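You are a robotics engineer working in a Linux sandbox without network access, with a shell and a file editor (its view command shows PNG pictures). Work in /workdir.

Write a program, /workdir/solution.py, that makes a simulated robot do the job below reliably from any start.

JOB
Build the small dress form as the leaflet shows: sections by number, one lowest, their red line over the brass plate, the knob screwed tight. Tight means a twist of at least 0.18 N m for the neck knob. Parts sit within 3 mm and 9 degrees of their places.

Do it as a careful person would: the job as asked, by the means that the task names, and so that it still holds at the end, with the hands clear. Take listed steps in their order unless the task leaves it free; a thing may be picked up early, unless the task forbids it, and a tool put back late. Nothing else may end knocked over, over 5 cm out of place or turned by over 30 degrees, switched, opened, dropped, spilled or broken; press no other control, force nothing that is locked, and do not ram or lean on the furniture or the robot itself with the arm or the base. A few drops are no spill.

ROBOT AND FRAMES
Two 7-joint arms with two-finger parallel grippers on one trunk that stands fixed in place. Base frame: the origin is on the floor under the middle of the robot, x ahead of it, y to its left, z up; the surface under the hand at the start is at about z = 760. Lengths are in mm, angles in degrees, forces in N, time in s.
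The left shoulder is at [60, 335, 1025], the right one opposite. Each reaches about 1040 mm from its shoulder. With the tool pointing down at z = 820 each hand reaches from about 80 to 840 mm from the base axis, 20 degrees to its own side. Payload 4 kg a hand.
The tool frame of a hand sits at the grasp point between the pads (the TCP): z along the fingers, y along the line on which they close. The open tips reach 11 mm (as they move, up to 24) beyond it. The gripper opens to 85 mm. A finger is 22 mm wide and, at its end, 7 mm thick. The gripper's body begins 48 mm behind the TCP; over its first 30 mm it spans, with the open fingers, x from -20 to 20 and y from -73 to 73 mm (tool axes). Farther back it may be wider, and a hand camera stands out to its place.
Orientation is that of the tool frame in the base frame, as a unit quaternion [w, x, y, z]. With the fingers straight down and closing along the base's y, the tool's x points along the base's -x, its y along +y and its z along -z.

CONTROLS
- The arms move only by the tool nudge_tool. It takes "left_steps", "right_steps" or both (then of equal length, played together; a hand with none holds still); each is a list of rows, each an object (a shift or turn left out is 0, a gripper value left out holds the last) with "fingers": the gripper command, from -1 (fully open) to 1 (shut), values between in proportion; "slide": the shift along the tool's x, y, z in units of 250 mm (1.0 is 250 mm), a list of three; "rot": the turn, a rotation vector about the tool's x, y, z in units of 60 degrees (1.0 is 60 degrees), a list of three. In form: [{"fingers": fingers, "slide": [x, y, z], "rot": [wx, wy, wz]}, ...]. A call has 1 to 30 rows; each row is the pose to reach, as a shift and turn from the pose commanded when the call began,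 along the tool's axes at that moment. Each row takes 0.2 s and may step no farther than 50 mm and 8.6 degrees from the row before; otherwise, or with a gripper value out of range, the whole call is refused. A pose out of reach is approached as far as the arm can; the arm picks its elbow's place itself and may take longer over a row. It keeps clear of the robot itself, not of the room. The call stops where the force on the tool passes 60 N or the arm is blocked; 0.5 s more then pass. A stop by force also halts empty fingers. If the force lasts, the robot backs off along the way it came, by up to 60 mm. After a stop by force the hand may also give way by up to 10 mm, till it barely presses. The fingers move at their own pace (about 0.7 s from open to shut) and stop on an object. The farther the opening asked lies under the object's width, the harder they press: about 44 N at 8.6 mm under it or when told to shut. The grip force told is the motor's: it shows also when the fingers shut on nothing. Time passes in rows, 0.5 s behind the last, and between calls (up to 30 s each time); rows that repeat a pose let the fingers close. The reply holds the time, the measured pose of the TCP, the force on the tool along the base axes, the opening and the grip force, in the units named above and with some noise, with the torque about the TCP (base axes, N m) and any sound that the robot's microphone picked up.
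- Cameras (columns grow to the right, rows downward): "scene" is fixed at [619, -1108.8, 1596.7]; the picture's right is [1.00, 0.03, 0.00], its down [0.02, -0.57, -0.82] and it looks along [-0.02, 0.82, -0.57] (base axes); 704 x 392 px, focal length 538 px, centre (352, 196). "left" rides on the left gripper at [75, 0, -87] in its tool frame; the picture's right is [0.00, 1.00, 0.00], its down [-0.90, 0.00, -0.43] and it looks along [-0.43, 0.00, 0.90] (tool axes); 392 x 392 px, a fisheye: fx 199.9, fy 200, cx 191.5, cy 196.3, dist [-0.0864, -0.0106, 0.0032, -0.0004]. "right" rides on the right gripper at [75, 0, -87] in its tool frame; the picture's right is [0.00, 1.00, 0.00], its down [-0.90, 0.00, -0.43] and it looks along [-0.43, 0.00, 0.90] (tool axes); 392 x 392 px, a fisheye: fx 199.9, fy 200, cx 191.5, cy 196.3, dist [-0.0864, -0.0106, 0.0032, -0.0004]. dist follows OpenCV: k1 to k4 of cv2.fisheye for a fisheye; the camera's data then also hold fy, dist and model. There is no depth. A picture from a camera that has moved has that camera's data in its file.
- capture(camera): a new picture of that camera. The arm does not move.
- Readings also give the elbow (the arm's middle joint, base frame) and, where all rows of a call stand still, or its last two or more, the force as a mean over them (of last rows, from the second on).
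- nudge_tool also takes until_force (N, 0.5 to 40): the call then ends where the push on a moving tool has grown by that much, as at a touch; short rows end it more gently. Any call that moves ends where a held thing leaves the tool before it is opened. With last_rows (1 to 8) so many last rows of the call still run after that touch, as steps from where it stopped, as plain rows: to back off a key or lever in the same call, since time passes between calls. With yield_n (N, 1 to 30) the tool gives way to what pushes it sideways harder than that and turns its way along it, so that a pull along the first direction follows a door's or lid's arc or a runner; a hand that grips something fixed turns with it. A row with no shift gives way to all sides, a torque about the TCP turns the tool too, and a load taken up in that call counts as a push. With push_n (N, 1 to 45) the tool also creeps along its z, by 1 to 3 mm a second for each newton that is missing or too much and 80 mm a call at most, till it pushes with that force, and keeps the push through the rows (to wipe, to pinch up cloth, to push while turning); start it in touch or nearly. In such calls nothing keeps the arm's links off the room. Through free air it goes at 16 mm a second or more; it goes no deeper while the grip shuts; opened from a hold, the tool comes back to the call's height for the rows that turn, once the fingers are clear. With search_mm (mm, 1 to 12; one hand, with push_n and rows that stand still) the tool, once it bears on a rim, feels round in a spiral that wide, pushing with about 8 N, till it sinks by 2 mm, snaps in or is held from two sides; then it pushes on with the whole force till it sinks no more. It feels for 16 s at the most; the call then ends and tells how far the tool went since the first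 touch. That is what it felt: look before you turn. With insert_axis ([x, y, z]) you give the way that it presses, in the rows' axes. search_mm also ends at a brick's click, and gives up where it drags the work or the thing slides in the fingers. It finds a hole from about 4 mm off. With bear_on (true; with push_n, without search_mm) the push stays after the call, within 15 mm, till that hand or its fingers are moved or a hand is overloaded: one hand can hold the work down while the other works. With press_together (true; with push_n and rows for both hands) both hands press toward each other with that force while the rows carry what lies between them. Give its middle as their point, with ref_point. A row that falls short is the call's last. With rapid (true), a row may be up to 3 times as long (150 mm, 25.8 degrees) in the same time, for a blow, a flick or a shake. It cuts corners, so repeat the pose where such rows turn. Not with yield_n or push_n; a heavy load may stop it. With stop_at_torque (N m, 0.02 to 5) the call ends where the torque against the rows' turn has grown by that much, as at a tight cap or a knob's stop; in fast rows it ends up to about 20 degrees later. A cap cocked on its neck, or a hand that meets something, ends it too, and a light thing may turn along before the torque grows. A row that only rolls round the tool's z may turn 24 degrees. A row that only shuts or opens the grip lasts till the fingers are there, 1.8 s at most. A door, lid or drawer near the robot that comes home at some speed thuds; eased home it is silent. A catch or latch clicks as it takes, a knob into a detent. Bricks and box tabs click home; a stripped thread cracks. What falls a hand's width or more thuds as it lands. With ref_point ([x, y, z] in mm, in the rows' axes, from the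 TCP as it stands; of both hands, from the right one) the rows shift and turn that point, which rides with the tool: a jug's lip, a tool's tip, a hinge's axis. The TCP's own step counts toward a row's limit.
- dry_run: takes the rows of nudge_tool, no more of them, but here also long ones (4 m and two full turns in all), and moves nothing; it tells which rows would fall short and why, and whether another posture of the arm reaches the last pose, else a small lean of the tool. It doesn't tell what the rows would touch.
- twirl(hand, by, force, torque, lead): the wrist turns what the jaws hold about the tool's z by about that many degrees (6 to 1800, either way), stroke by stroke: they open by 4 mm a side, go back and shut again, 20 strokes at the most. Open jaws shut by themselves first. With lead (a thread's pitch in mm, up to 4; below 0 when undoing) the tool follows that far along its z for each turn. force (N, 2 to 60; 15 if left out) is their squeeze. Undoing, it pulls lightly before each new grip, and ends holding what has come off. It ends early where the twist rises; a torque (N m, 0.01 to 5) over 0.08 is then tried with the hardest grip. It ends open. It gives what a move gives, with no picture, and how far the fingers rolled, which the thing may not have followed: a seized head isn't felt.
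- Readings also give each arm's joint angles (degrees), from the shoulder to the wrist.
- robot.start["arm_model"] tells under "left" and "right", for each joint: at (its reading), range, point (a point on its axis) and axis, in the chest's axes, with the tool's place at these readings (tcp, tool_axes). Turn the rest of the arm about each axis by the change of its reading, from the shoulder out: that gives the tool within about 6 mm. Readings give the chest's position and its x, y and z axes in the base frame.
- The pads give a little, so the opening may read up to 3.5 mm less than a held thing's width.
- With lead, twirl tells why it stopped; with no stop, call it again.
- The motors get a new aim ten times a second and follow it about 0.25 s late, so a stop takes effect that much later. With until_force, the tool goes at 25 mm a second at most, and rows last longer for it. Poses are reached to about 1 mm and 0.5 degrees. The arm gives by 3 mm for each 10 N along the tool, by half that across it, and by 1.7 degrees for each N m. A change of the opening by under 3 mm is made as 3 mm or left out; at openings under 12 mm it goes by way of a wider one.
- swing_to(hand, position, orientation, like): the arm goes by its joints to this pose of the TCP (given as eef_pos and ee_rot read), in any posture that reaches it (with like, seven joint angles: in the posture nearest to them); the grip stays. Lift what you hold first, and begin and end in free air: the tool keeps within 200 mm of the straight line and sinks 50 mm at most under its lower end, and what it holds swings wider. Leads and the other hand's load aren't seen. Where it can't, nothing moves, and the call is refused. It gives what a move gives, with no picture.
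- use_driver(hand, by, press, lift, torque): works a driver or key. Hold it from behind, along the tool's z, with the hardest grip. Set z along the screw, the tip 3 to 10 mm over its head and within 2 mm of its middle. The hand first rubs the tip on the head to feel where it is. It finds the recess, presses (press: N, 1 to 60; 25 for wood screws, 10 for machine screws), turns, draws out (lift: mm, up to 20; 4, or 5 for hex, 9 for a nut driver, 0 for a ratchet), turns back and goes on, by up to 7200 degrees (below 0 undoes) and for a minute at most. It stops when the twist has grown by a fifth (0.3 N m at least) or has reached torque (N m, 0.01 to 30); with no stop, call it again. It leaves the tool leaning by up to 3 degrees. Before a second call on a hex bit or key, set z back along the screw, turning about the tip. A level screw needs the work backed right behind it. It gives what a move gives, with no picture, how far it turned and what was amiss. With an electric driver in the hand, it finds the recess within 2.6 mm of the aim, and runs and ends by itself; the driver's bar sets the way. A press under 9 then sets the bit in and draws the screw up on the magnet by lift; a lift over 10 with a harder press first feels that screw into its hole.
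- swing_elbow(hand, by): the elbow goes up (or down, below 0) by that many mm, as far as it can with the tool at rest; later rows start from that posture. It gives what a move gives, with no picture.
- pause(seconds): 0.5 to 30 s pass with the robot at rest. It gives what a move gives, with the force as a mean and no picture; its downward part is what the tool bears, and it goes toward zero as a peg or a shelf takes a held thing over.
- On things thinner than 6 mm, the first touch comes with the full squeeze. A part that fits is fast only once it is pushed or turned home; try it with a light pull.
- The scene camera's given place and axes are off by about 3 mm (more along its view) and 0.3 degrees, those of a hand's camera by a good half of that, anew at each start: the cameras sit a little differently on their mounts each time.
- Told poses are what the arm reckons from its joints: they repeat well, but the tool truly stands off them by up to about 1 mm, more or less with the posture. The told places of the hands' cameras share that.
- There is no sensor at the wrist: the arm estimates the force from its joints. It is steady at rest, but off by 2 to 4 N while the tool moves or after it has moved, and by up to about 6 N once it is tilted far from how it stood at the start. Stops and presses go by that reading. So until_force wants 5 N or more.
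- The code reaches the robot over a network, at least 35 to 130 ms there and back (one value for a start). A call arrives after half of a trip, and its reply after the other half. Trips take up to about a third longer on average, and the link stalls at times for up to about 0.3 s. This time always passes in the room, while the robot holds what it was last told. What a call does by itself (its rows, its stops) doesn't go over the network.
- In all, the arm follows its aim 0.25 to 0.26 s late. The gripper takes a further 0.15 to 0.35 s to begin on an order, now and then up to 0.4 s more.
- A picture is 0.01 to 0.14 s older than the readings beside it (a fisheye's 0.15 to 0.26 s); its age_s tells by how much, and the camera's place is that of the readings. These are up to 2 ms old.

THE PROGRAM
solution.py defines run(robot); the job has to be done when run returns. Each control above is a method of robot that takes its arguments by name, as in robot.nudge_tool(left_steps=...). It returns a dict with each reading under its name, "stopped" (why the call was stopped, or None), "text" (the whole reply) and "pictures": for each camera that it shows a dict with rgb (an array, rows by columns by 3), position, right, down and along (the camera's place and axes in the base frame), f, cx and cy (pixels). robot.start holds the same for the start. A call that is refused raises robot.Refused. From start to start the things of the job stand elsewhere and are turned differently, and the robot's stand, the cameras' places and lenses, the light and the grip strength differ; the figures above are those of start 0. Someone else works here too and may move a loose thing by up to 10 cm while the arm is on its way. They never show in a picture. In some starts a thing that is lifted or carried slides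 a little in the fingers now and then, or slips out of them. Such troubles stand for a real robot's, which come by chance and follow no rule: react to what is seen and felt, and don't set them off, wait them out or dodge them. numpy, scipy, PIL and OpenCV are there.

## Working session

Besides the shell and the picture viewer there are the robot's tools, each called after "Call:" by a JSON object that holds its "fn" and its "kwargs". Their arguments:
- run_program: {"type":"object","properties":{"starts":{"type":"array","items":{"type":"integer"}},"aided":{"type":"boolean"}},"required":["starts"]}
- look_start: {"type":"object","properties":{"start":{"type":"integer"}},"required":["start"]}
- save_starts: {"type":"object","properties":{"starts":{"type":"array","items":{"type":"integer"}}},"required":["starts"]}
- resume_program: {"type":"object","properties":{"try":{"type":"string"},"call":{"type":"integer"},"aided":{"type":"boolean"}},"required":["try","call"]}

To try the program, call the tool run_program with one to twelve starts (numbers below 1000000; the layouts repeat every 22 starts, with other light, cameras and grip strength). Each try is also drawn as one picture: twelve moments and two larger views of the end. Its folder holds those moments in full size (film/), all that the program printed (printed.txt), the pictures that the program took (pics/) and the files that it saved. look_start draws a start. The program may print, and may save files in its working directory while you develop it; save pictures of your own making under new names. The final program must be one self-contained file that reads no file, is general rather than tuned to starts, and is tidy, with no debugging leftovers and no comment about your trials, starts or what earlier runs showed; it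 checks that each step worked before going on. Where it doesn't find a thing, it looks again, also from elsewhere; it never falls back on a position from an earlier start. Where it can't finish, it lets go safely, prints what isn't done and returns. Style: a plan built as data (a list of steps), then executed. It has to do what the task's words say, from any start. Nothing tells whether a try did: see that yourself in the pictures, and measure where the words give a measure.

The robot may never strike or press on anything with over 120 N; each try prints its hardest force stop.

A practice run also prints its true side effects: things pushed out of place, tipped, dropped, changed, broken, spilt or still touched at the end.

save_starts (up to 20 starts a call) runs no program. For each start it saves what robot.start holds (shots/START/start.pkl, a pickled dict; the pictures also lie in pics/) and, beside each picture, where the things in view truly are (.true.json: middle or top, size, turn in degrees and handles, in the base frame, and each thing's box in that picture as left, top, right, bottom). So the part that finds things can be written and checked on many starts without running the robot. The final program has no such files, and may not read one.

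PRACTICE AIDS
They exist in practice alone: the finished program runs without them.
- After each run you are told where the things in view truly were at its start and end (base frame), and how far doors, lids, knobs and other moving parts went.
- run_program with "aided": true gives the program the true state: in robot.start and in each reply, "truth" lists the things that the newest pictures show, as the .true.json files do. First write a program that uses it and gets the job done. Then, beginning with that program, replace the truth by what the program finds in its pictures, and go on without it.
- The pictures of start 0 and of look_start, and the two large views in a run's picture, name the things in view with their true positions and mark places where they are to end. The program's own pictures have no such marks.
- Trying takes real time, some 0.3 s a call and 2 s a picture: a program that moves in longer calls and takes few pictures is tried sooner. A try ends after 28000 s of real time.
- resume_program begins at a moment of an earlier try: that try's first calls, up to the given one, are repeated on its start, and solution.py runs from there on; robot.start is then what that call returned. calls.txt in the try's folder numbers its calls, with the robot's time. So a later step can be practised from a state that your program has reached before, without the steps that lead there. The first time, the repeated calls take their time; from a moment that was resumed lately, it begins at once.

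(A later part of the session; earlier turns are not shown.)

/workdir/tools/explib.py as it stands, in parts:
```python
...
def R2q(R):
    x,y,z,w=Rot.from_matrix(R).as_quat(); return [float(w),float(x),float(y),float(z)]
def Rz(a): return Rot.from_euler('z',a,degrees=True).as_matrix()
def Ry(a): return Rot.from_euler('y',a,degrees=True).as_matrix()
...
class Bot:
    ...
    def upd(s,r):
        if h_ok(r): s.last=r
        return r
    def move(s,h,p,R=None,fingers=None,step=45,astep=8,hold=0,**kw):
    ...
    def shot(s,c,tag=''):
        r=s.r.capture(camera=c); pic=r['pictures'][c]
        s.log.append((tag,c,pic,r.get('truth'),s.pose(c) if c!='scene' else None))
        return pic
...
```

Call:
{"fn": "run_program", "kwargs": {"starts": [1], "aided": true}}

```text
start 1: the program ran to its end; ended at 42 s after 43 calls; force stops 0; side effects: none; picture: runs/005_start1/film.png
truly, at the start (base frame, mm): form foot middle [685.0, 118.0, 777.0], turned 143.0 degrees; form pole middle [957.0, -102.0, 770.0], turned 32.0 degrees; hem spacer middle [717.0, -166.0, 770.0], turned -76.0 degrees; hem section middle [410.0, 245.0, 772.0], turned -57.0 degrees; hip section middle [601.0, -53.0, 772.0], turned -142.0 degrees; belly section middle [533.0, 198.0, 771.0], turned -71.0 degrees; waist section middle [575.0, -235.0, 771.0], turned 56.0 degrees; rib section middle [391.0, 114.0, 771.0], turned 16.0 degrees; bust section middle [535.0, 386.0, 773.0], turned -47.0 degrees; shoulder section middle [486.0, 317.0, 773.0], turned -59.0 degrees; form neck middle [430.0, 3.0, 770.0], turned -93.0 degrees; neck knob middle [744.0, -88.0, 775.0], turned -128.0 degrees; leaflet middle [808.0, 366.0, 893.0], turned -63.0 degrees
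truly, at the end (base frame, mm): form foot middle [685.0, 118.0, 777.0], turned 143.0 degrees; form pole middle [957.0, -102.0, 770.0], turned 32.0 degrees; hem spacer middle [717.0, -166.0, 770.0], turned -76.0 degrees; hem section middle [410.0, 245.0, 772.0], turned -57.0 degrees; hip section middle [601.0, -53.0, 772.0], turned -142.0 degrees; belly section middle [533.0, 198.0, 771.0], turned -71.0 degrees; waist section middle [575.0, -235.0, 771.0], turned 56.0 degrees; rib section middle [391.0, 114.0, 771.0], turned 16.0 degrees; bust section middle [535.0, 386.0, 773.0], turned -47.0 degrees; shoulder section middle [486.0, 317.0, 773.0], turned -59.0 degrees; form neck middle [430.0, 3.0, 770.0], turned -93.0 degrees; neck knob middle [744.0, -88.0, 775.0], turned -128.0 degrees; pole block middle [885.0, -151.0, 777.0], turned -61.0 degrees; leaflet middle [808.0, 366.0, 893.0], turned -63.0 degrees; interfacing sheet middle [1079.0, -425.0, 760.0], its own corners [[1342.0, -482.0, 760.0], [1179.0, -182.0, 760.0], [825.0, -370.0, 760.0], [987.0, -670.0, 761.0]], 100% lying open
op None F [-0.3, 1.1, -0.5] gap 85.2 J [0.4, 31.3, -45.4, 105.9, 38.0, 49.1, 115.6] []
left to [754. 118. 900.] err [0.3 2.2 0.8] 0.26 stop None F [-1.4, -1.1, -0.5] gap 85.2 J [8.3, 63.6, -39.7, 35.8, 40.3, 79.0, 149.0] []
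left to [754.  118.  871.3] err [ 0.  -0.3 -0.3] 0.19 stop None F [-1.8, 0.9, 0.6] gap 85.2 J [7.6, 64.6, -39.3, 39.6, 40.6, 74.7, 147.3] []
left to [ 450  350 1050] err [-0.6  0.3 -0.3] 0.36 stop None F [0.2, -0.6, 1.2] gap 85.2 J [-45.8, 20.0, -58.4, 91.6, 17.3, 77.8, 165.3] []
right to [499.   3. 900.] err [-0.4  0.2 -0.7] 0.12 stop None F [2.1, 0.3, 1.1] gap 85.2 J [31.6, 36.2, -14.9, 86.2, 19.7, 52.8, 125.7] []
right to [499.    3.  857.3] err [ 0.3 -0.6  0.1] 0.16 stop None F [1.2, 1.2, 0.3] gap 85.2 J [33.0, 39.1, -12.4, 89.3, 20.1, 46.4, 124.7] []
right to [499.3   2.4 900. ] err [ 0.  -0.4  0.4] 0.11 stop None F [1.1, 0.1, 0.5] gap 85.2 J [32.0, 35.9, -14.0, 86.4, 19.0, 52.5, 126.4] []
right to [670. -53. 900.] err [-0.5  0.  -0.7] 0.24 stop None F [1.0, 0.1, -0.1] gap 85.2 J [19.7, 51.0, -15.8, 56.7, 18.6, 65.7, 144.5] []
right to [670.  -53.  861.3] err [-0.1 -0.2  0.2] 0.15 stop None F [2.6, -0.8, 1.6] gap 85.2 J [19.8, 52.9, -15.3, 60.1, 19.6, 60.4, 143.1] []
right to [669.9 -53.2 900. ] err [-0.6 -0.6 -0.8] 0.11 stop None F [1.4, -0.4, 0.1] gap 85.2 J [20.3, 50.7, -14.4, 57.2, 17.6, 65.2, 144.9] []
right to [ 644. -235.  900.] err [0.1 0.7 1.6] 0.24 stop None F [2.4, 0.8, 0.4] gap 85.2 J [-0.1, 39.9, -18.1, 79.3, 17.4, 53.3, 157.6] []
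right to [ 644.  -235.   859.3] err [-0.1  0.5 -0.5] 0.15 stop None F [1.2, 1.3, 2.1] gap 85.2 J [1.0, 42.8, -16.1, 82.3, 17.9, 47.4, 156.9] []
right to [ 643.9 -234.5  900. ] err [ 0.5 -0.1  0.2] 0.0 stop None F [1.4, -0.1, 0.0] gap 85.2 J [0.2, 40.0, -17.5, 79.4, 17.0, 53.2, 157.9] []
right to [ 786. -166.  900.] err [ 0.7 -1.2  0. ] 0.44 stop None F [3.0, 0.5, -0.2] gap 85.2 J [10.3, 65.4, -16.5, 25.2, 17.6, 81.1, 162.5] []
right to [ 786.  -166.   857.3] err [-0.7  0.3  0.4] 0.33 stop None F [1.2, 1.1, -0.6] gap 85.2 J [9.8, 65.4, -16.1, 33.1, 18.3, 73.0, 160.6] []
right to [ 785.3 -165.7  900. ] err [-0.4  0.1 -2. ] 0.28 stop None F [1.4, 0.6, -1.2] gap 85.2 J [10.4, 64.6, -16.4, 27.5, 18.0, 79.5, 161.8] []
right to [813. -88. 900.] err [-14.5 -37.3   0.2] 0.47 stop None F [0.3, 2.0, 0.8] gap 85.2 J [16.4, 75.2, -15.1, 2.2, 18.1, 92.7, 163.3] []
right to [813.  -88.  867.3] err [-13.1 -32.4  27.5] 0.68 stop None F [0.9, 1.4, 0.8] gap 85.2 J [16.8, 75.9, -15.0, 1.5, 18.1, 92.4, 163.1] []
```

```bash
cd /workdir; cat > tools/mont.py <<'E'
import cv2,numpy as np,glob,sys,pickle
def mont(ims,cols):
    h=max(i.shape[0] for i in ims); w=max(i.shape[1] for i in ims)
    ims=[np.pad(i,((0,h-i.shape[0]),(0,w-i.shape[1]),(0,0))) for i in ims]
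    while len(ims)%cols: ims.append(np.zeros_like(ims[0]))
    return np.vstack([np.hstack(ims[i:i+cols]) for i in range(0,len(ims),cols)])
def save(name,ims,cols): cv2.imwrite('view/'+name+'.png',mont(ims,cols)[:,:,::-1])
def up(im,k): return cv2.resize(im,None,fx=k,fy=k,interpolation=cv2.INTER_CUBIC)
E
python3 -c "
import sys; sys.path.insert(0,'tools')
from mont import *
L=pickle.load(open('runs/005_start1/shots.pkl','rb'))
save('a',[up(l[2]['rgb'][60:240,102:282],2.6) for l in L],4)
"
```

```text
(no output)
```

View /workdir/view/a.png

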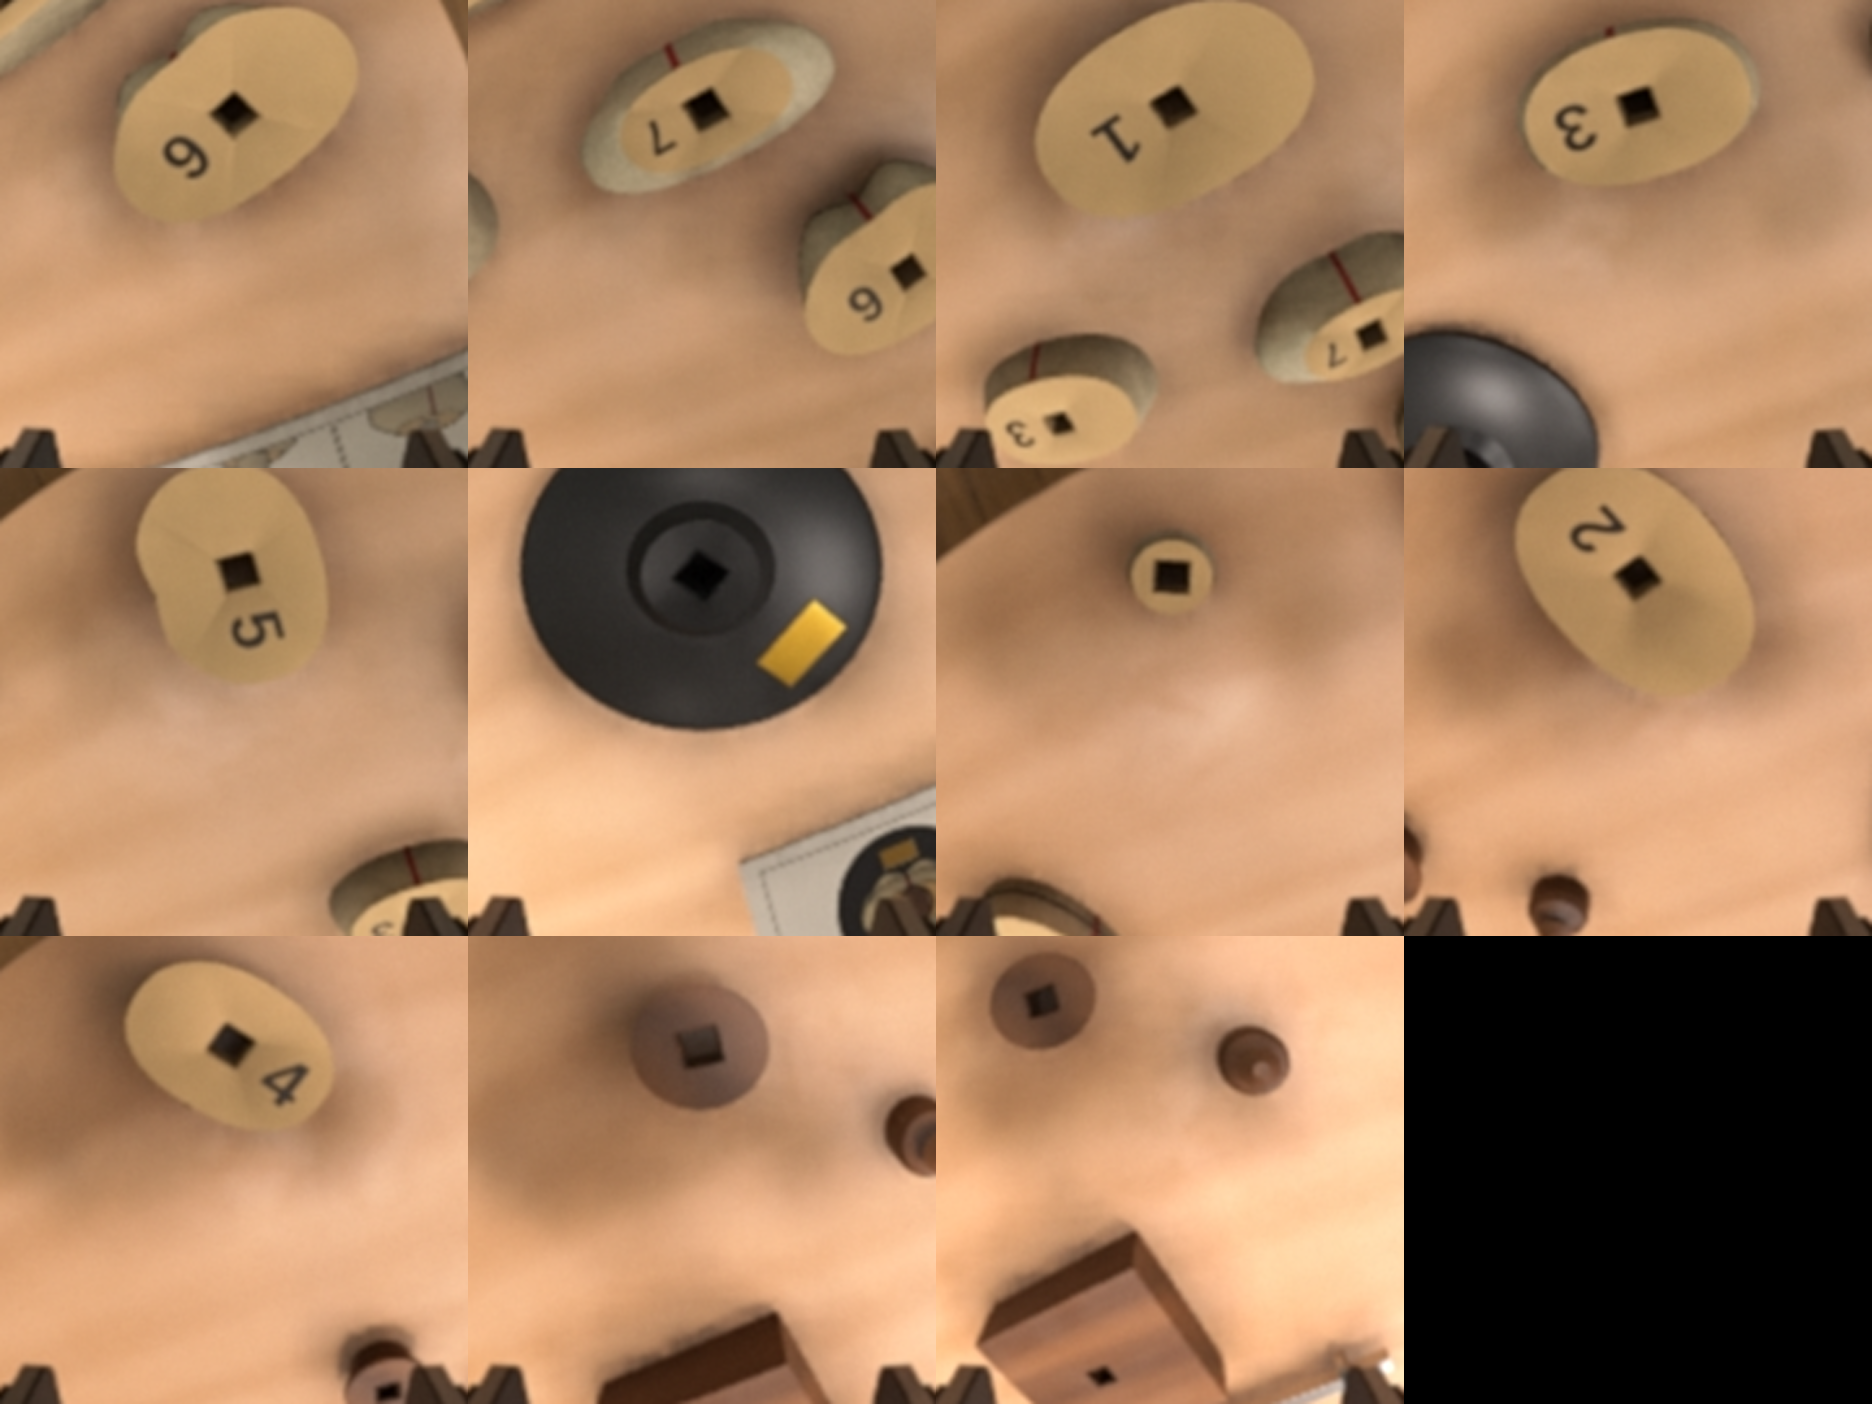

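```bash
cd /workdir; cat >> tools/explib.py <<'E'
def TP(heading,tilt):
    "camera on top, fingers leaning toward heading"
    return Rz(heading)@Ry(-tilt)@np.diag([1.,-1,-1])
E
cat > tools/e3.py <<'E'
def run(robot):
    b=Bot(robot)
    T={t['name']:t for t in robot.start['truth']}
    r=robot.dry_run(right_steps=[{'slide':[-2,0,0]}]); print({k:v for k,v in r.items() if k in('text','stopped')}, list(r))
    r=robot.dry_run(right_steps=[{'slide':[0,0,0.1],'rot':[0,0,-3]}]); print(r['text'])
    r=robot.dry_run(right_steps=[{'slide':[0,0,0.1],'rot':[0,0,2.9]}]); print(r['text'])
    t=time.time()
    r=b.upd(robot.swing_to(hand='right',position=[600,-200,1080],orientation=R2q(TP(20,55)))); print(r['text'], time.time()-t)
    r=b.upd(robot.swing_to(hand='left',position=[560,120,1100],orientation=R2q(TP(-100,65)))); print(r['text'])
    b.move('right',[600,-120,1000],TP(0,90)@Rz(0))
    b.shot('left','grip'); b.shot('scene')
    b.move('left',[480,20,1030],TP(-90,65),hold=2); b.shot('left','grip')
    b.move('right',[600,-120,1000],TP(0,90)@Rz(90),hold=2);b.shot('left','grip');b.shot('right','open')
    for f in (-0.2,0.4,1):
        b.move('right',[600,-120,1000],fingers=f,hold=5);b.shot('left','grip');b.shot('right','f')
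    b.move('right',[600,-200,1000],TP(20,55),fingers=-1)
    b.move('left',[500,250,1100])
    P=np.array(T['form pole']['centre']); y=T['form pole']['yaw']; ax=Rz(y-90)@np.array([1,0,0])
    for s in (-110,0,110):
        q=P+ax*s
        b.move('right',[q[0]-50,q[1]-20,880],TP(15,65)); b.move('right',[q[0]-10,q[1]-5,835],TP(15,65),hold=2); b.shot('right','pole')
        b.move('right',[q[0]-50,q[1]-20,880],TP(15,65))
    b.save()
E
cat tools/explib.py tools/e3.py > solution.py
```

```text
(no output)
```

Call:
{"fn": "run_program", "kwargs": {"starts": [1], "aided": true}}

```text
start 1: the program ran to its end; ended at 44 s after 36 calls; force stops 0; side effects: none; picture: runs/006_start1/film.png
truly, at the start (base frame, mm): form foot middle [685.0, 118.0, 777.0], turned 143.0 degrees; form pole middle [957.0, -102.0, 770.0], turned 32.0 degrees; hem spacer middle [717.0, -166.0, 770.0], turned -76.0 degrees; hem section middle [410.0, 245.0, 772.0], turned -57.0 degrees; hip section middle [601.0, -53.0, 772.0], turned -142.0 degrees; belly section middle [533.0, 198.0, 771.0], turned -71.0 degrees; waist section middle [575.0, -235.0, 771.0], turned 56.0 degrees; rib section middle [391.0, 114.0, 771.0], turned 16.0 degrees; bust section middle [535.0, 386.0, 773.0], turned -47.0 degrees; shoulder section middle [486.0, 317.0, 773.0], turned -59.0 degrees; form neck middle [430.0, 3.0, 770.0], turned -93.0 degrees; neck knob middle [744.0, -88.0, 775.0], turned -128.0 degrees; leaflet middle [808.0, 366.0, 893.0], turned -63.0 degrees
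truly, at the end (base frame, mm): form foot middle [685.0, 118.0, 777.0], turned 143.0 degrees; form pole middle [957.0, -102.0, 770.0], turned 32.0 degrees; hem spacer middle [717.0, -166.0, 770.0], turned -76.0 degrees; hem section middle [410.0, 245.0, 772.0], turned -57.0 degrees; hip section middle [601.0, -53.0, 772.0], turned -142.0 degrees; belly section middle [533.0, 198.0, 771.0], turned -71.0 degrees; waist section middle [575.0, -235.0, 771.0], turned 56.0 degrees; rib section middle [391.0, 114.0, 771.0], turned 16.0 degrees; bust section middle [535.0, 386.0, 773.0], turned -47.0 degrees; shoulder section middle [486.0, 317.0, 773.0], turned -59.0 degrees; form neck middle [430.0, 3.0, 770.0], turned -93.0 degrees; neck knob middle [744.0, -88.0, 775.0], turned -128.0 degrees; pole block middle [885.0, -151.0, 777.0], turned -61.0 degrees; interfacing sheet middle [1079.0, -425.0, 760.0], its own corners [[1342.0, -482.0, 760.0], [1179.0, -182.0, 760.0], [825.0, -370.0, 760.0], [987.0, -670.0, 761.0]], 100% lying open; leaflet middle [808.0, 366.0, 893.0], turned -63.0 degrees
st position: [-0.0, -0.1, 1024.7]
chest axes: [[1.0, 0.0, 0.0], [0.0, 1.0, 0.0], [0.0, 0.0, 1.0]]
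right to [ 600 -120 1000] err [0.5 0.  0.2] 0.0 stop None F [3.0, -0.4, 0.7] gap 85.2 J [22.7, 50.9, -26.5, 131.5, -38.3, -102.3, 16.3] []
left to [ 480   20 1030] err [ 0.4  0.  -0.2] 0.29 stop None F [-1.2, -0.3, 3.2] gap 85.2 J [-31.6, 42.8, -56.0, 106.3, -47.6, 40.5, 114.6] []
right to [ 600 -120 1000] err [ 0.1 -0.6 -0.2] 0.16 stop None F [0.6, -1.4, 1.3] gap 85.2 J [18.7, 53.0, -32.0, 131.6, -36.4, -105.6, -70.0] []
right to [ 600 -120 1000] err [0.1 0.4 0.1] 0.0 stop None F [0.6, -1.1, 1.6] gap 51.3 J [18.8, 53.0, -32.1, 131.5, -36.5, -105.6, -69.9] []
right to [ 600 -120 1000] err [0.1 0.4 0.1] 0.0 stop None F [0.6, -1.2, 1.6] gap 25.2 J [18.8, 53.0, -32.1, 131.5, -36.5, -105.6, -69.9] []
right to [ 600 -120 1000] err [ 0.  -0.6  0.1] 0.0 stop None F [0.7, -1.4, 1.7] gap 0.0 J [18.7, 52.9, -32.0, 131.6, -36.4, -105.6, -70.0] []
right to [ 600 -200 1000] err [-0.4  0.2 -0.1] 0.25 stop None F [3.2, 0.3, 1.3] gap 85.2 J [2.6, 16.3, -6.8, 127.0, 23.8, -19.0, -14.7] []
left to [ 500  250 1100] err [-0.7  0.3 -0.6] 0.23 stop None F [-1.4, -0.1, 1.5] gap 85.2 J [-54.4, 39.8, -50.8, 89.1, -34.9, 77.7, 109.7] []
right to [848.7 -28.7 880. ] err [0.2 0.4 0.6] 0.3 stop None F [2.8, -0.8, 3.0] gap 85.2 J [30.1, 58.5, 11.5, 80.6, -10.2, -22.8, -3.6] []
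right to [888.7 -13.7 835. ] err [-0.   0.  -0.5] 0.31 stop None F [2.8, 0.2, 2.0] gap 85.2 J [29.5, 67.2, 12.5, 68.4, -11.6, -18.8, -3.5] []
right to [848.7 -28.7 880. ] err [-0.6 -0.5  0.7] 0.4 stop None F [2.7, 0.6, 1.4] gap 85.2 J [29.6, 58.3, 11.0, 80.9, -9.4, -23.1, -3.3] []
right to [ 907. -122.  880.] err [-0.1  0.5 -0.3] 0.22 stop None F [2.1, 0.1, 2.0] gap 85.2 J [13.6, 60.7, 0.9, 73.6, 6.1, -19.1, -5.8] []
right to [ 947. -107.  835.] err [ 0.4 -0.6 -0.6] 0.12 stop None F [2.0, -0.7, 3.8] gap 85.2 J [13.9, 69.9, 0.9, 60.5, 6.0, -15.4, -6.0] []
right to [ 907. -122.  880.] err [-0.3 -0.9  0.2] 0.3 stop None F [2.0, -1.1, 1.1] gap 85.2 J [13.5, 60.7, 0.9, 73.9, 6.0, -20.0, -5.4] []
right to [ 965.3 -215.3  880. ] err [ 0.2  0.1 -1.1] 0.2 stop None F [3.3, 0.0, 2.4] gap 85.2 J [-2.6, 67.0, -14.8, 60.6, 24.3, -11.0, -6.6] []
right to [1005.3 -200.3  835. ] err [ 0.  -0.1  0.2] 0.22 stop None F [3.0, 0.0, 1.7] gap 85.2 J [-1.7, 77.4, -20.3, 44.7, 28.6, -4.1, -5.5] []
right to [ 965.3 -215.3  880. ] err [-0.3  1.3 -0.2] 0.22 stop None F [2.3, -1.0, 2.2] gap 85.2 J [-2.7, 66.9, -15.3, 60.4, 24.5, -10.1, -6.5] []
```

```bash
cd /workdir; cat $(ls -d runs/* | tail -1)/printed.txt | grep -v -E "^(chest|left_ft|right_ft)" | cut -c1-260
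```

```text
{'stopped': None, 'text': 'right hand would fall short: row 1 (row 1: joint 4, 6 at its end (1 is at the shoulder); short by 290.0 mm and 0.0 degrees; no clear posture reaches the last pose from here)'} ['stopped', 'text', 'right hand would fall short', 'truth
right hand would fall short: row 1 (row 1: joint 6, 7 at its end (1 is at the shoulder); short by 13.0 mm and 97.0 degrees; another posture of the arm reaches the last pose)
every row is in reach
clock: 5.7
left_eef_pos: [489.9, 307.8, 1052.1]
left_ee_rot: [0.0, 0.001, 1.0, 0.0]
left_wrist_force: [0.8, -3.0, 1.1]
left_finger_gap: 85.2
left_gripper_force: 0.0
left_joint angles: [-33.5, 26.1, -56.3, 83.8, 21.7, 81.6, 156.8]
left_elbow: [206.0, 436.1, 1404.8]
right_eef_pos: [599.9, -200.2, 1080.0]
right_ee_rot: [-0.081, 0.874, 0.154, 0.454]
right_wrist_force: [1.9, 0.3, 1.0]
right_finger_gap: 85.2
right_gripper_force: 0.0
right_joint angles: [-35.1, 11.9, -49.6, 117.9, -37.2, -0.1, 48.1]
right_elbow: [123.0, -382.9, 1438.1]
clock: 9.3
left_eef_pos: [560.0, 120.0, 1100.0]
left_ee_rot: [-0.412, -0.541, 0.647, -0.345]
left_wrist_force: [-2.0, 2.0, 0.8]
left_finger_gap: 85.2
left_gripper_force: 0.1
left_joint angles: [-30.4, 47.5, -48.2, 73.0, -32.5, 76.9, 101.7]
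left_elbow: [321.1, 492.0, 1312.9]
right_eef_pos: [599.9, -199.9, 1080.0]
right_ee_rot: [-0.081, 0.874, 0.155, 0.454]
right_wrist_force: [1.9, -0.3, 2.3]
right_finger_gap: 85.2
right_gripper_force: 0.1
right_joint angles: [-35.1, 11.9, -49.6, 117.9, -37.2, -0.1, 48.1]
right_elbow: [123.0, -382.9, 1438.1]
right to [ 600 -120 1000] err [0.5 0.  0.2] 0.0 stop None F [3.0, -0.4, 0.7] gap 85.2 J [22.7, 50.9, -26.5, 131.5, -38.3, -102.3, 16.3] []
left to [ 480   20 1030] err [ 0.4  0.  -0.2] 0.29 stop None F [-1.2, -0.3, 3.2] gap 85.2 J [-31.6, 42.8, -56.0, 106.3, -47.6, 40.5, 114.6] []
right to [ 600 -120 1000] err [ 0.1 -0.6 -0.2] 0.16 stop None F [0.6, -1.4, 1.3] gap 85.2 J [18.7, 53.0, -32.0, 131.6, -36.4, -105.6, -70.0] []
right to [ 600 -120 1000] err [0.1 0.4 0.1] 0.0 stop None F [0.6, -1.1, 1.6] gap 51.3 J [18.8, 53.0, -32.1, 131.5, -36.5, -105.6, -69.9] []
right to [ 600 -120 1000] err [0.1 0.4 0.1] 0.0 stop None F [0.6, -1.2, 1.6] gap 25.2 J [18.8, 53.0, -32.1, 131.5, -36.5, -105.6, -69.9] []
right to [ 600 -120 1000] err [ 0.  -0.6  0.1] 0.0 stop None F [0.7, -1.4, 1.7] gap 0.0 J [18.7, 52.9, -32.0, 131.6, -36.4, -105.6, -70.0] []
right to [ 600 -200 1000] err [-0.4  0.2 -0.1] 0.25 stop None F [3.2, 0.3, 1.3] gap 85.2 J [2.6, 16.3, -6.8, 127.0, 23.8, -19.0, -14.7] []
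left to [ 500  250 1100] err [-0.7  0.3 -0.6] 0.23 stop None F [-1.4, -0.1, 1.5] gap 85.2 J [-54.4, 39.8, -50.8, 89.1, -34.9, 77.7, 109.7] []
right to [848.7 -28.7 880. ] err [0.2 0.4 0.6] 0.3 stop None F [2.8, -0.8, 3.0] gap 85.2 J [30.1, 58.5, 11.5, 80.6, -10.2, -22.8, -3.6] []
right to [888.7 -13.7 835. ] err [-0.   0.  -0.5] 0.31 stop None F [2.8, 0.2, 2.0] gap 85.2 J [29.5, 67.2, 12.5, 68.4, -11.6, -18.8, -3.5] []
right to [848.7 -28.7 880. ] err [-0.6 -0.5  0.7] 0.4 stop None F [2.7, 0.6, 1.4] gap 85.2 J [29.6, 58.3, 11.0, 80.9, -9.4, -23.1, -3.3] []
right to [ 907. -122.  880.] err [-0.1  0.5 -0.3] 0.22 stop None F [2.1, 0.1, 2.0] gap 85.2 J [13.6, 60.7, 0.9, 73.6, 6.1, -19.1, -5.8] []
right to [ 947. -107.  835.] err [ 0.4 -0.6 -0.6] 0.12 stop None F [2.0, -0.7, 3.8] gap 85.2 J [13.9, 69.9, 0.9, 60.5, 6.0, -15.4, -6.0] []
right to [ 907. -122.  880.] err [-0.3 -0.9  0.2] 0.3 stop None F [2.0, -1.1, 1.1] gap 85.2 J [13.5, 60.7, 0.9, 73.9, 6.0, -20.0, -5.4] []
right to [ 965.3 -215.3  880. ] err [ 0.2  0.1 -1.1] 0.2 stop None F [3.3, 0.0, 2.4] gap 85.2 J [-2.6, 67.0, -14.8, 60.6, 24.3, -11.0, -6.6] []
right to [1005.3 -200.3  835. ] err [ 0.  -0.1  0.2] 0.22 stop None F [3.0, 0.0, 1.7] gap 85.2 J [-1.7, 77.4, -20.3, 44.7, 28.6, -4.1, -5.5] []
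right to [ 965.3 -215.3  880. ] err [-0.3  1.3 -0.2] 0.22 stop None F [2.3, -1.0, 2.2] gap 85.2 J [-2.7, 66.9, -15.3, 60.4, 24.5, -10.1, -6.5] []
```

```bash
cd /workdir; python3 -c "
import sys; sys.path.insert(0,'tools')
from mont import *
L=pickle.load(open('runs/006_start1/shots.pkl','rb'))
print([l[0] for l in L])
save('a',[up(L[i][2]['rgb'],1.6) for i in (0,2,3,5,7,9,11,12,13)],3)
save('b',[up(L[1][2]['rgb'],2)],1)
"
```

```text
['grip', '', 'grip', 'grip', 'open', 'grip', 'f', 'grip', 'f', 'grip', 'f', 'pole', 'pole', 'pole']
```

View /workdir/view/a.png

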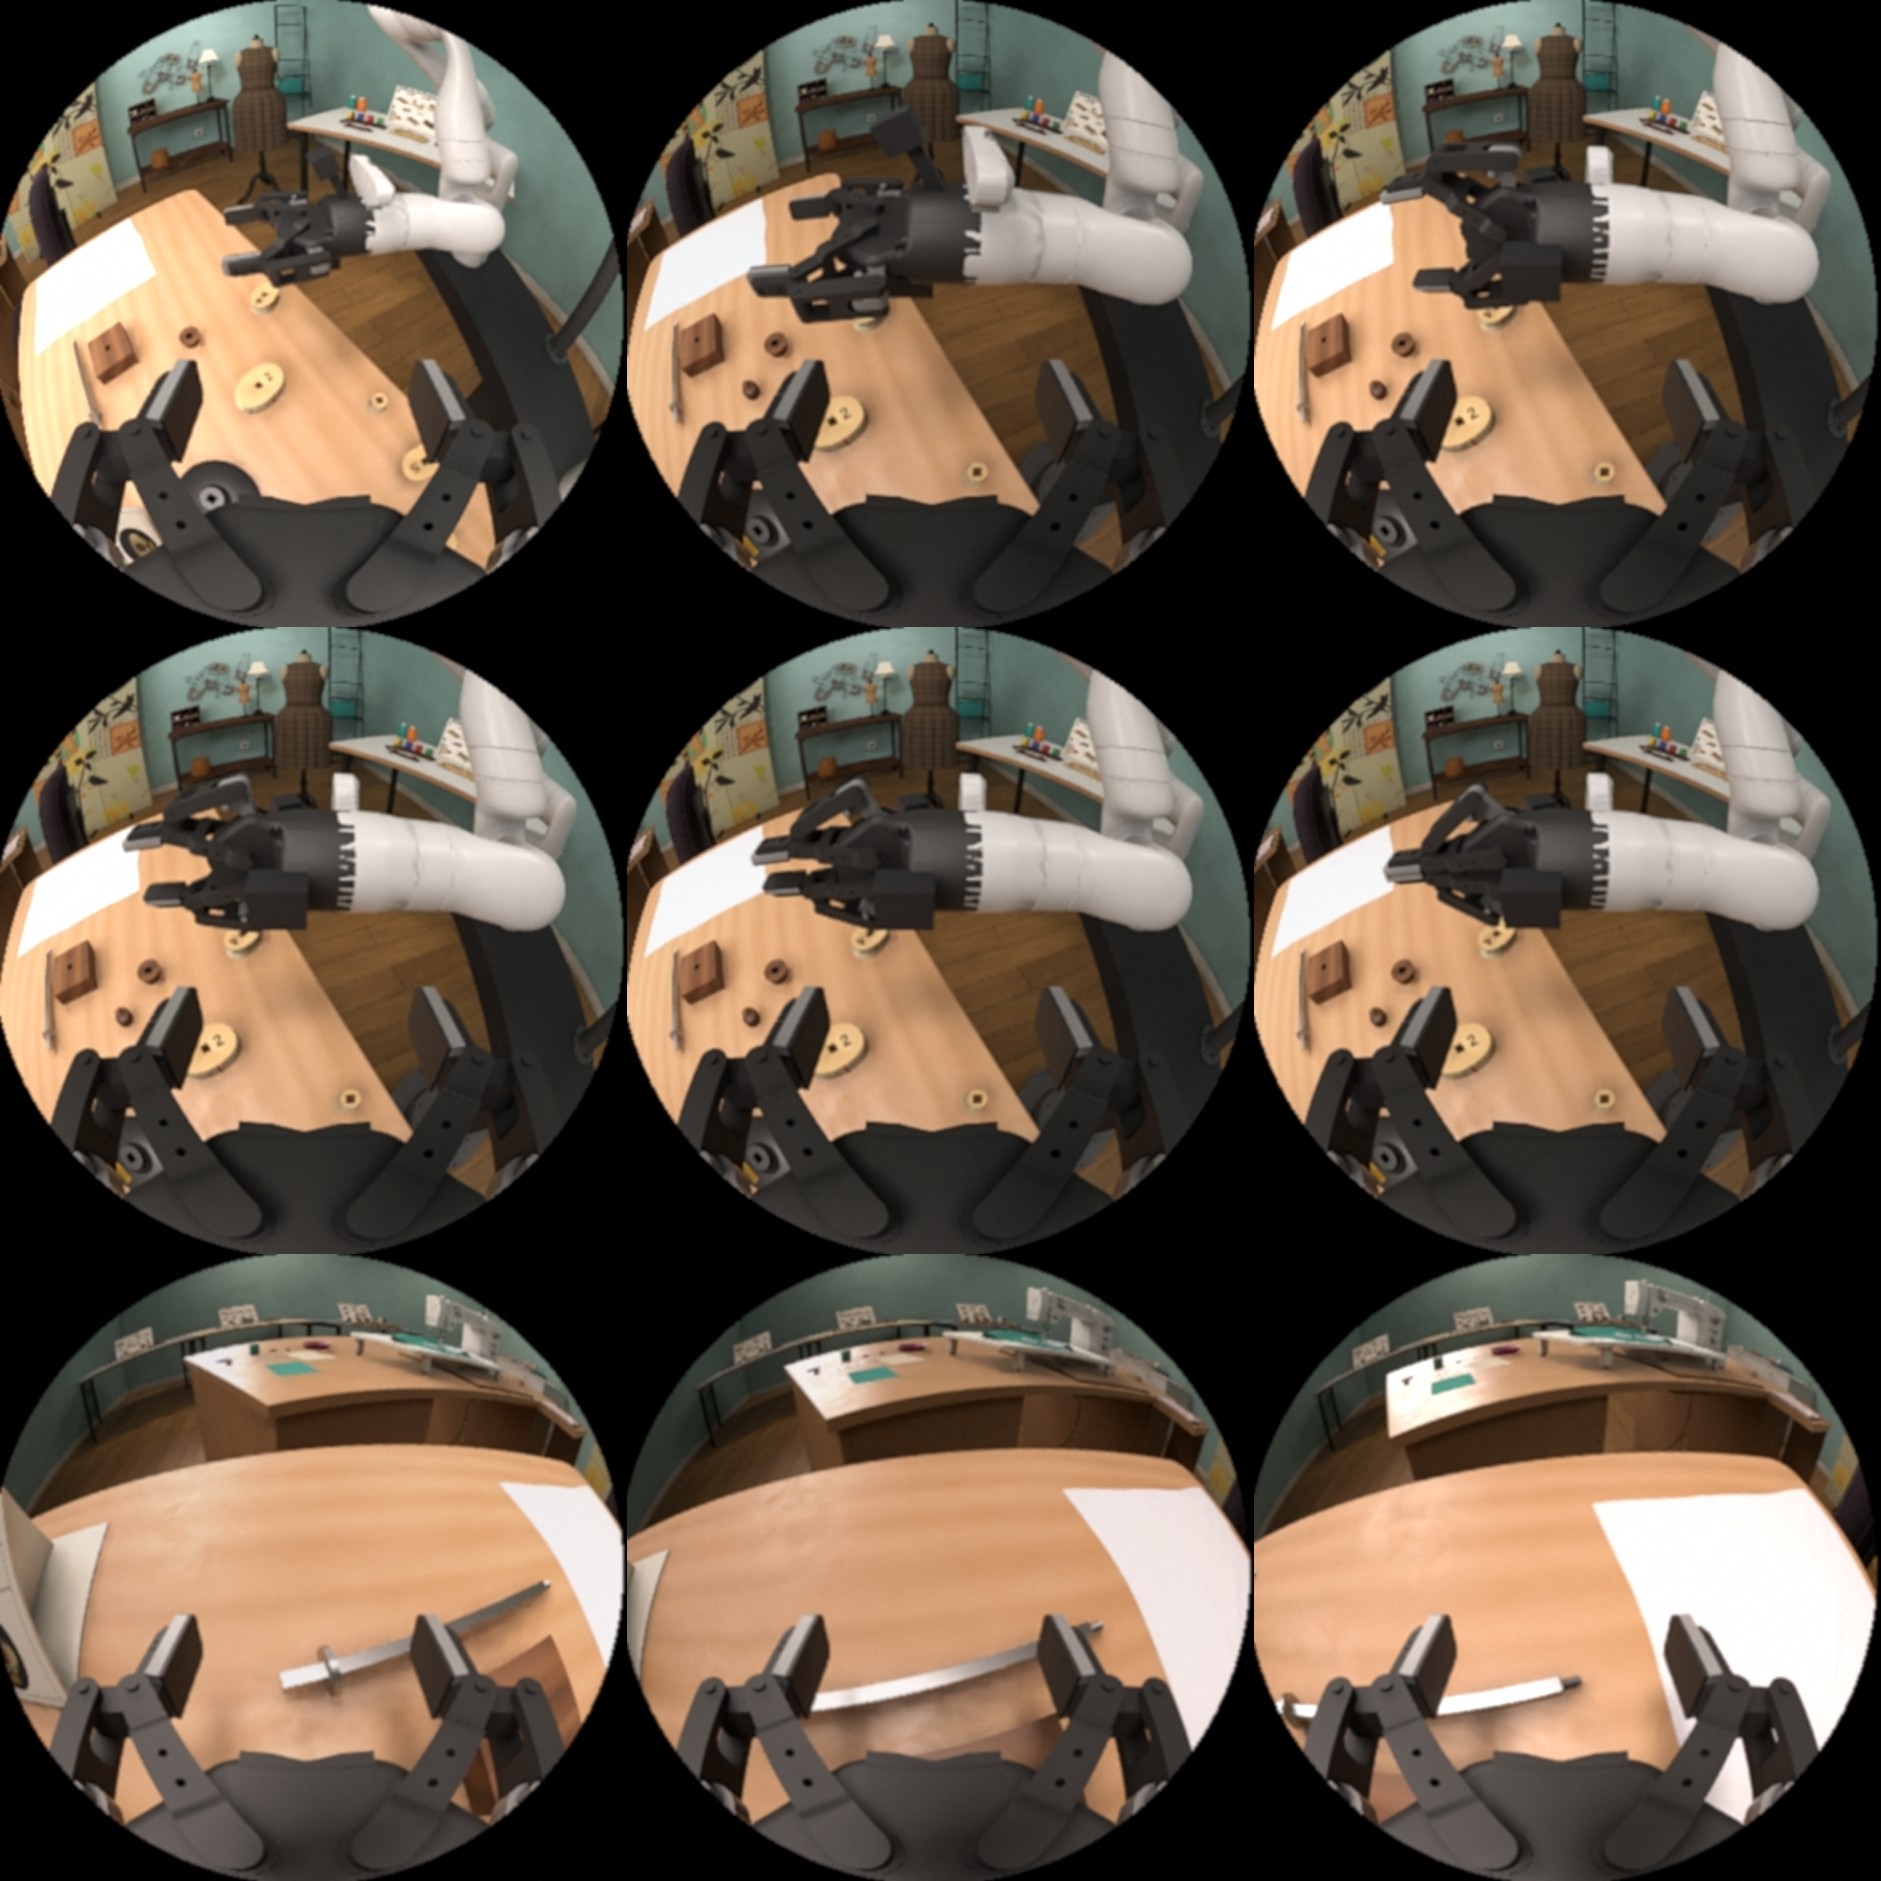

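View /workdir/view/b.png

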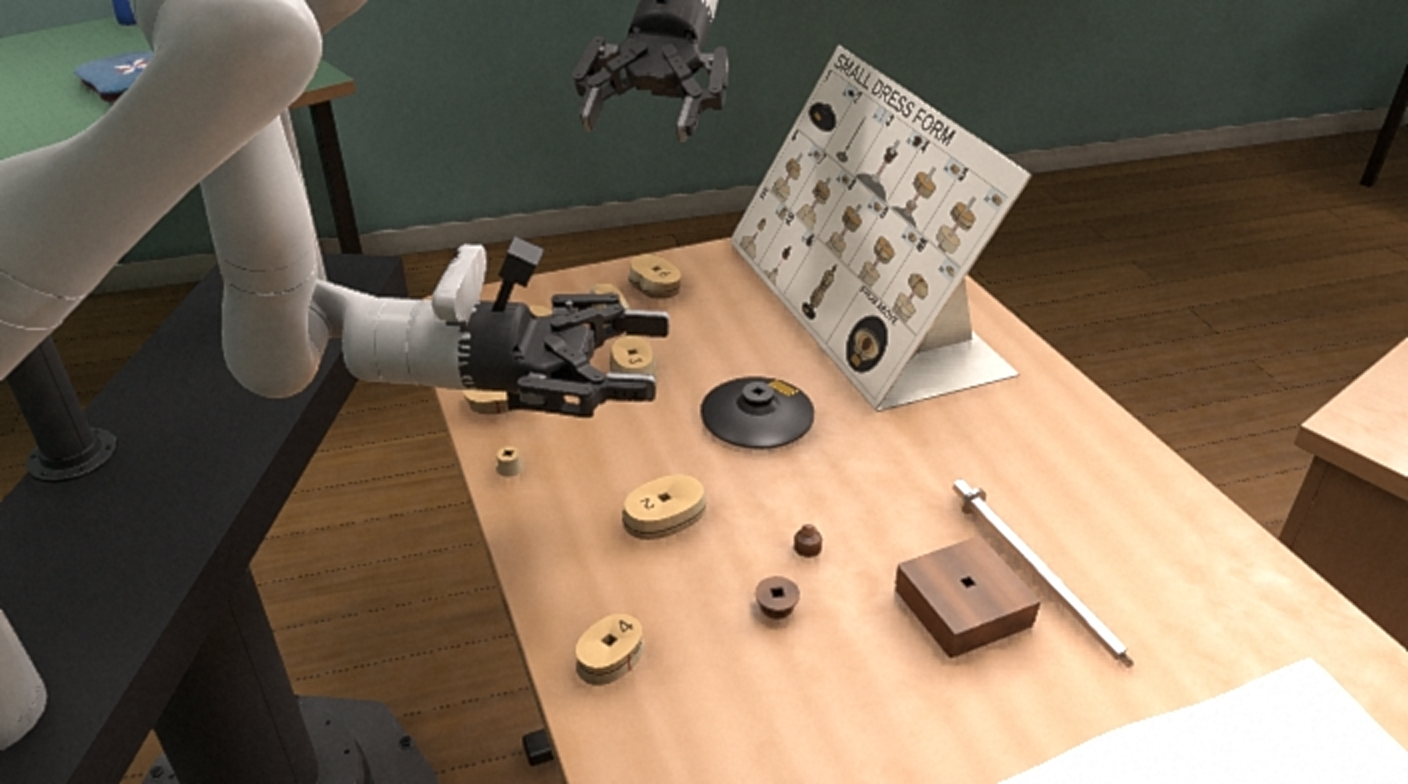

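```bash
cd /workdir; cat > tools/cam.py <<'E'
import numpy as np, cv2
def project(pic,P):
    d=np.asarray(P,float)-pic['position']
    x,y,z=d@np.asarray(pic['right']),d@np.asarray(pic['down']),d@np.asarray(pic['along'])
    if pic.get('model')=='fisheye':
        r=np.hypot(x,y)+1e-9; t=np.arctan2(r,z); k=pic['dist']
        s=t*(1+k[0]*t**2+k[1]*t**4+k[2]*t**6+k[3]*t**8)/r
    else: s=1/np.maximum(z,1e-6)
    return np.stack([pic['cx']+pic['f']*s*x,pic['cy']+pic.get('fy',pic['f'])*s*y],-1)
def plane(pic,c,ex,ey,half,res,interp=cv2.INTER_CUBIC):
    hx,hy=(half,half) if np.isscalar(half) else half
    u=np.arange(-hx,hx+1e-6,res); v=np.arange(-hy,hy+1e-6,res)
    P=np.asarray(c,float)+u[None,:,None]*np.asarray(ex)+v[:,None,None]*np.asarray(ey)
    uv=project(pic,P).astype(np.float32)
    return cv2.remap(pic['rgb'],uv[...,0],uv[...,1],interp)
def ortho(pic,c,yaw,half,res):
    a=np.radians(yaw)
    return plane(pic,c,[np.cos(a),np.sin(a),0],[np.sin(a),-np.cos(a),0],half,res)
def grid(im,half,res,step=10,col=(0,255,255)):
    im=im.copy(); hx,hy=(half,half) if np.isscalar(half) else half
    for x in range(-int(hx//step)*step,int(hx)+1,step):
        for y in range(-int(hy//step)*step,int(hy)+1,step):
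            cv2.circle(im,(int(round((x+hx)/res)),int(round((y+hy)/res))),2 if (x%50==0 and y%50==0) else 1,col if x or y else (255,0,0),-1)
    return im
E
python3 -c "
import sys; sys.path.insert(0,'tools')
from mont import *; from cam import *
L=pickle.load(open('runs/005_start1/shots.pkl','rb'))
ims=[]
for tag,c,pic,tr,pose in L:
    t=[t for t in tr if t['name']==tag][0]
    ims.append(grid(ortho(pic,t['centre'][:2]+[t['foot_top_z'][1]],t['yaw'],50,.22),50,.22))
save('a',ims,4)
"
```

```text
(no output)
```

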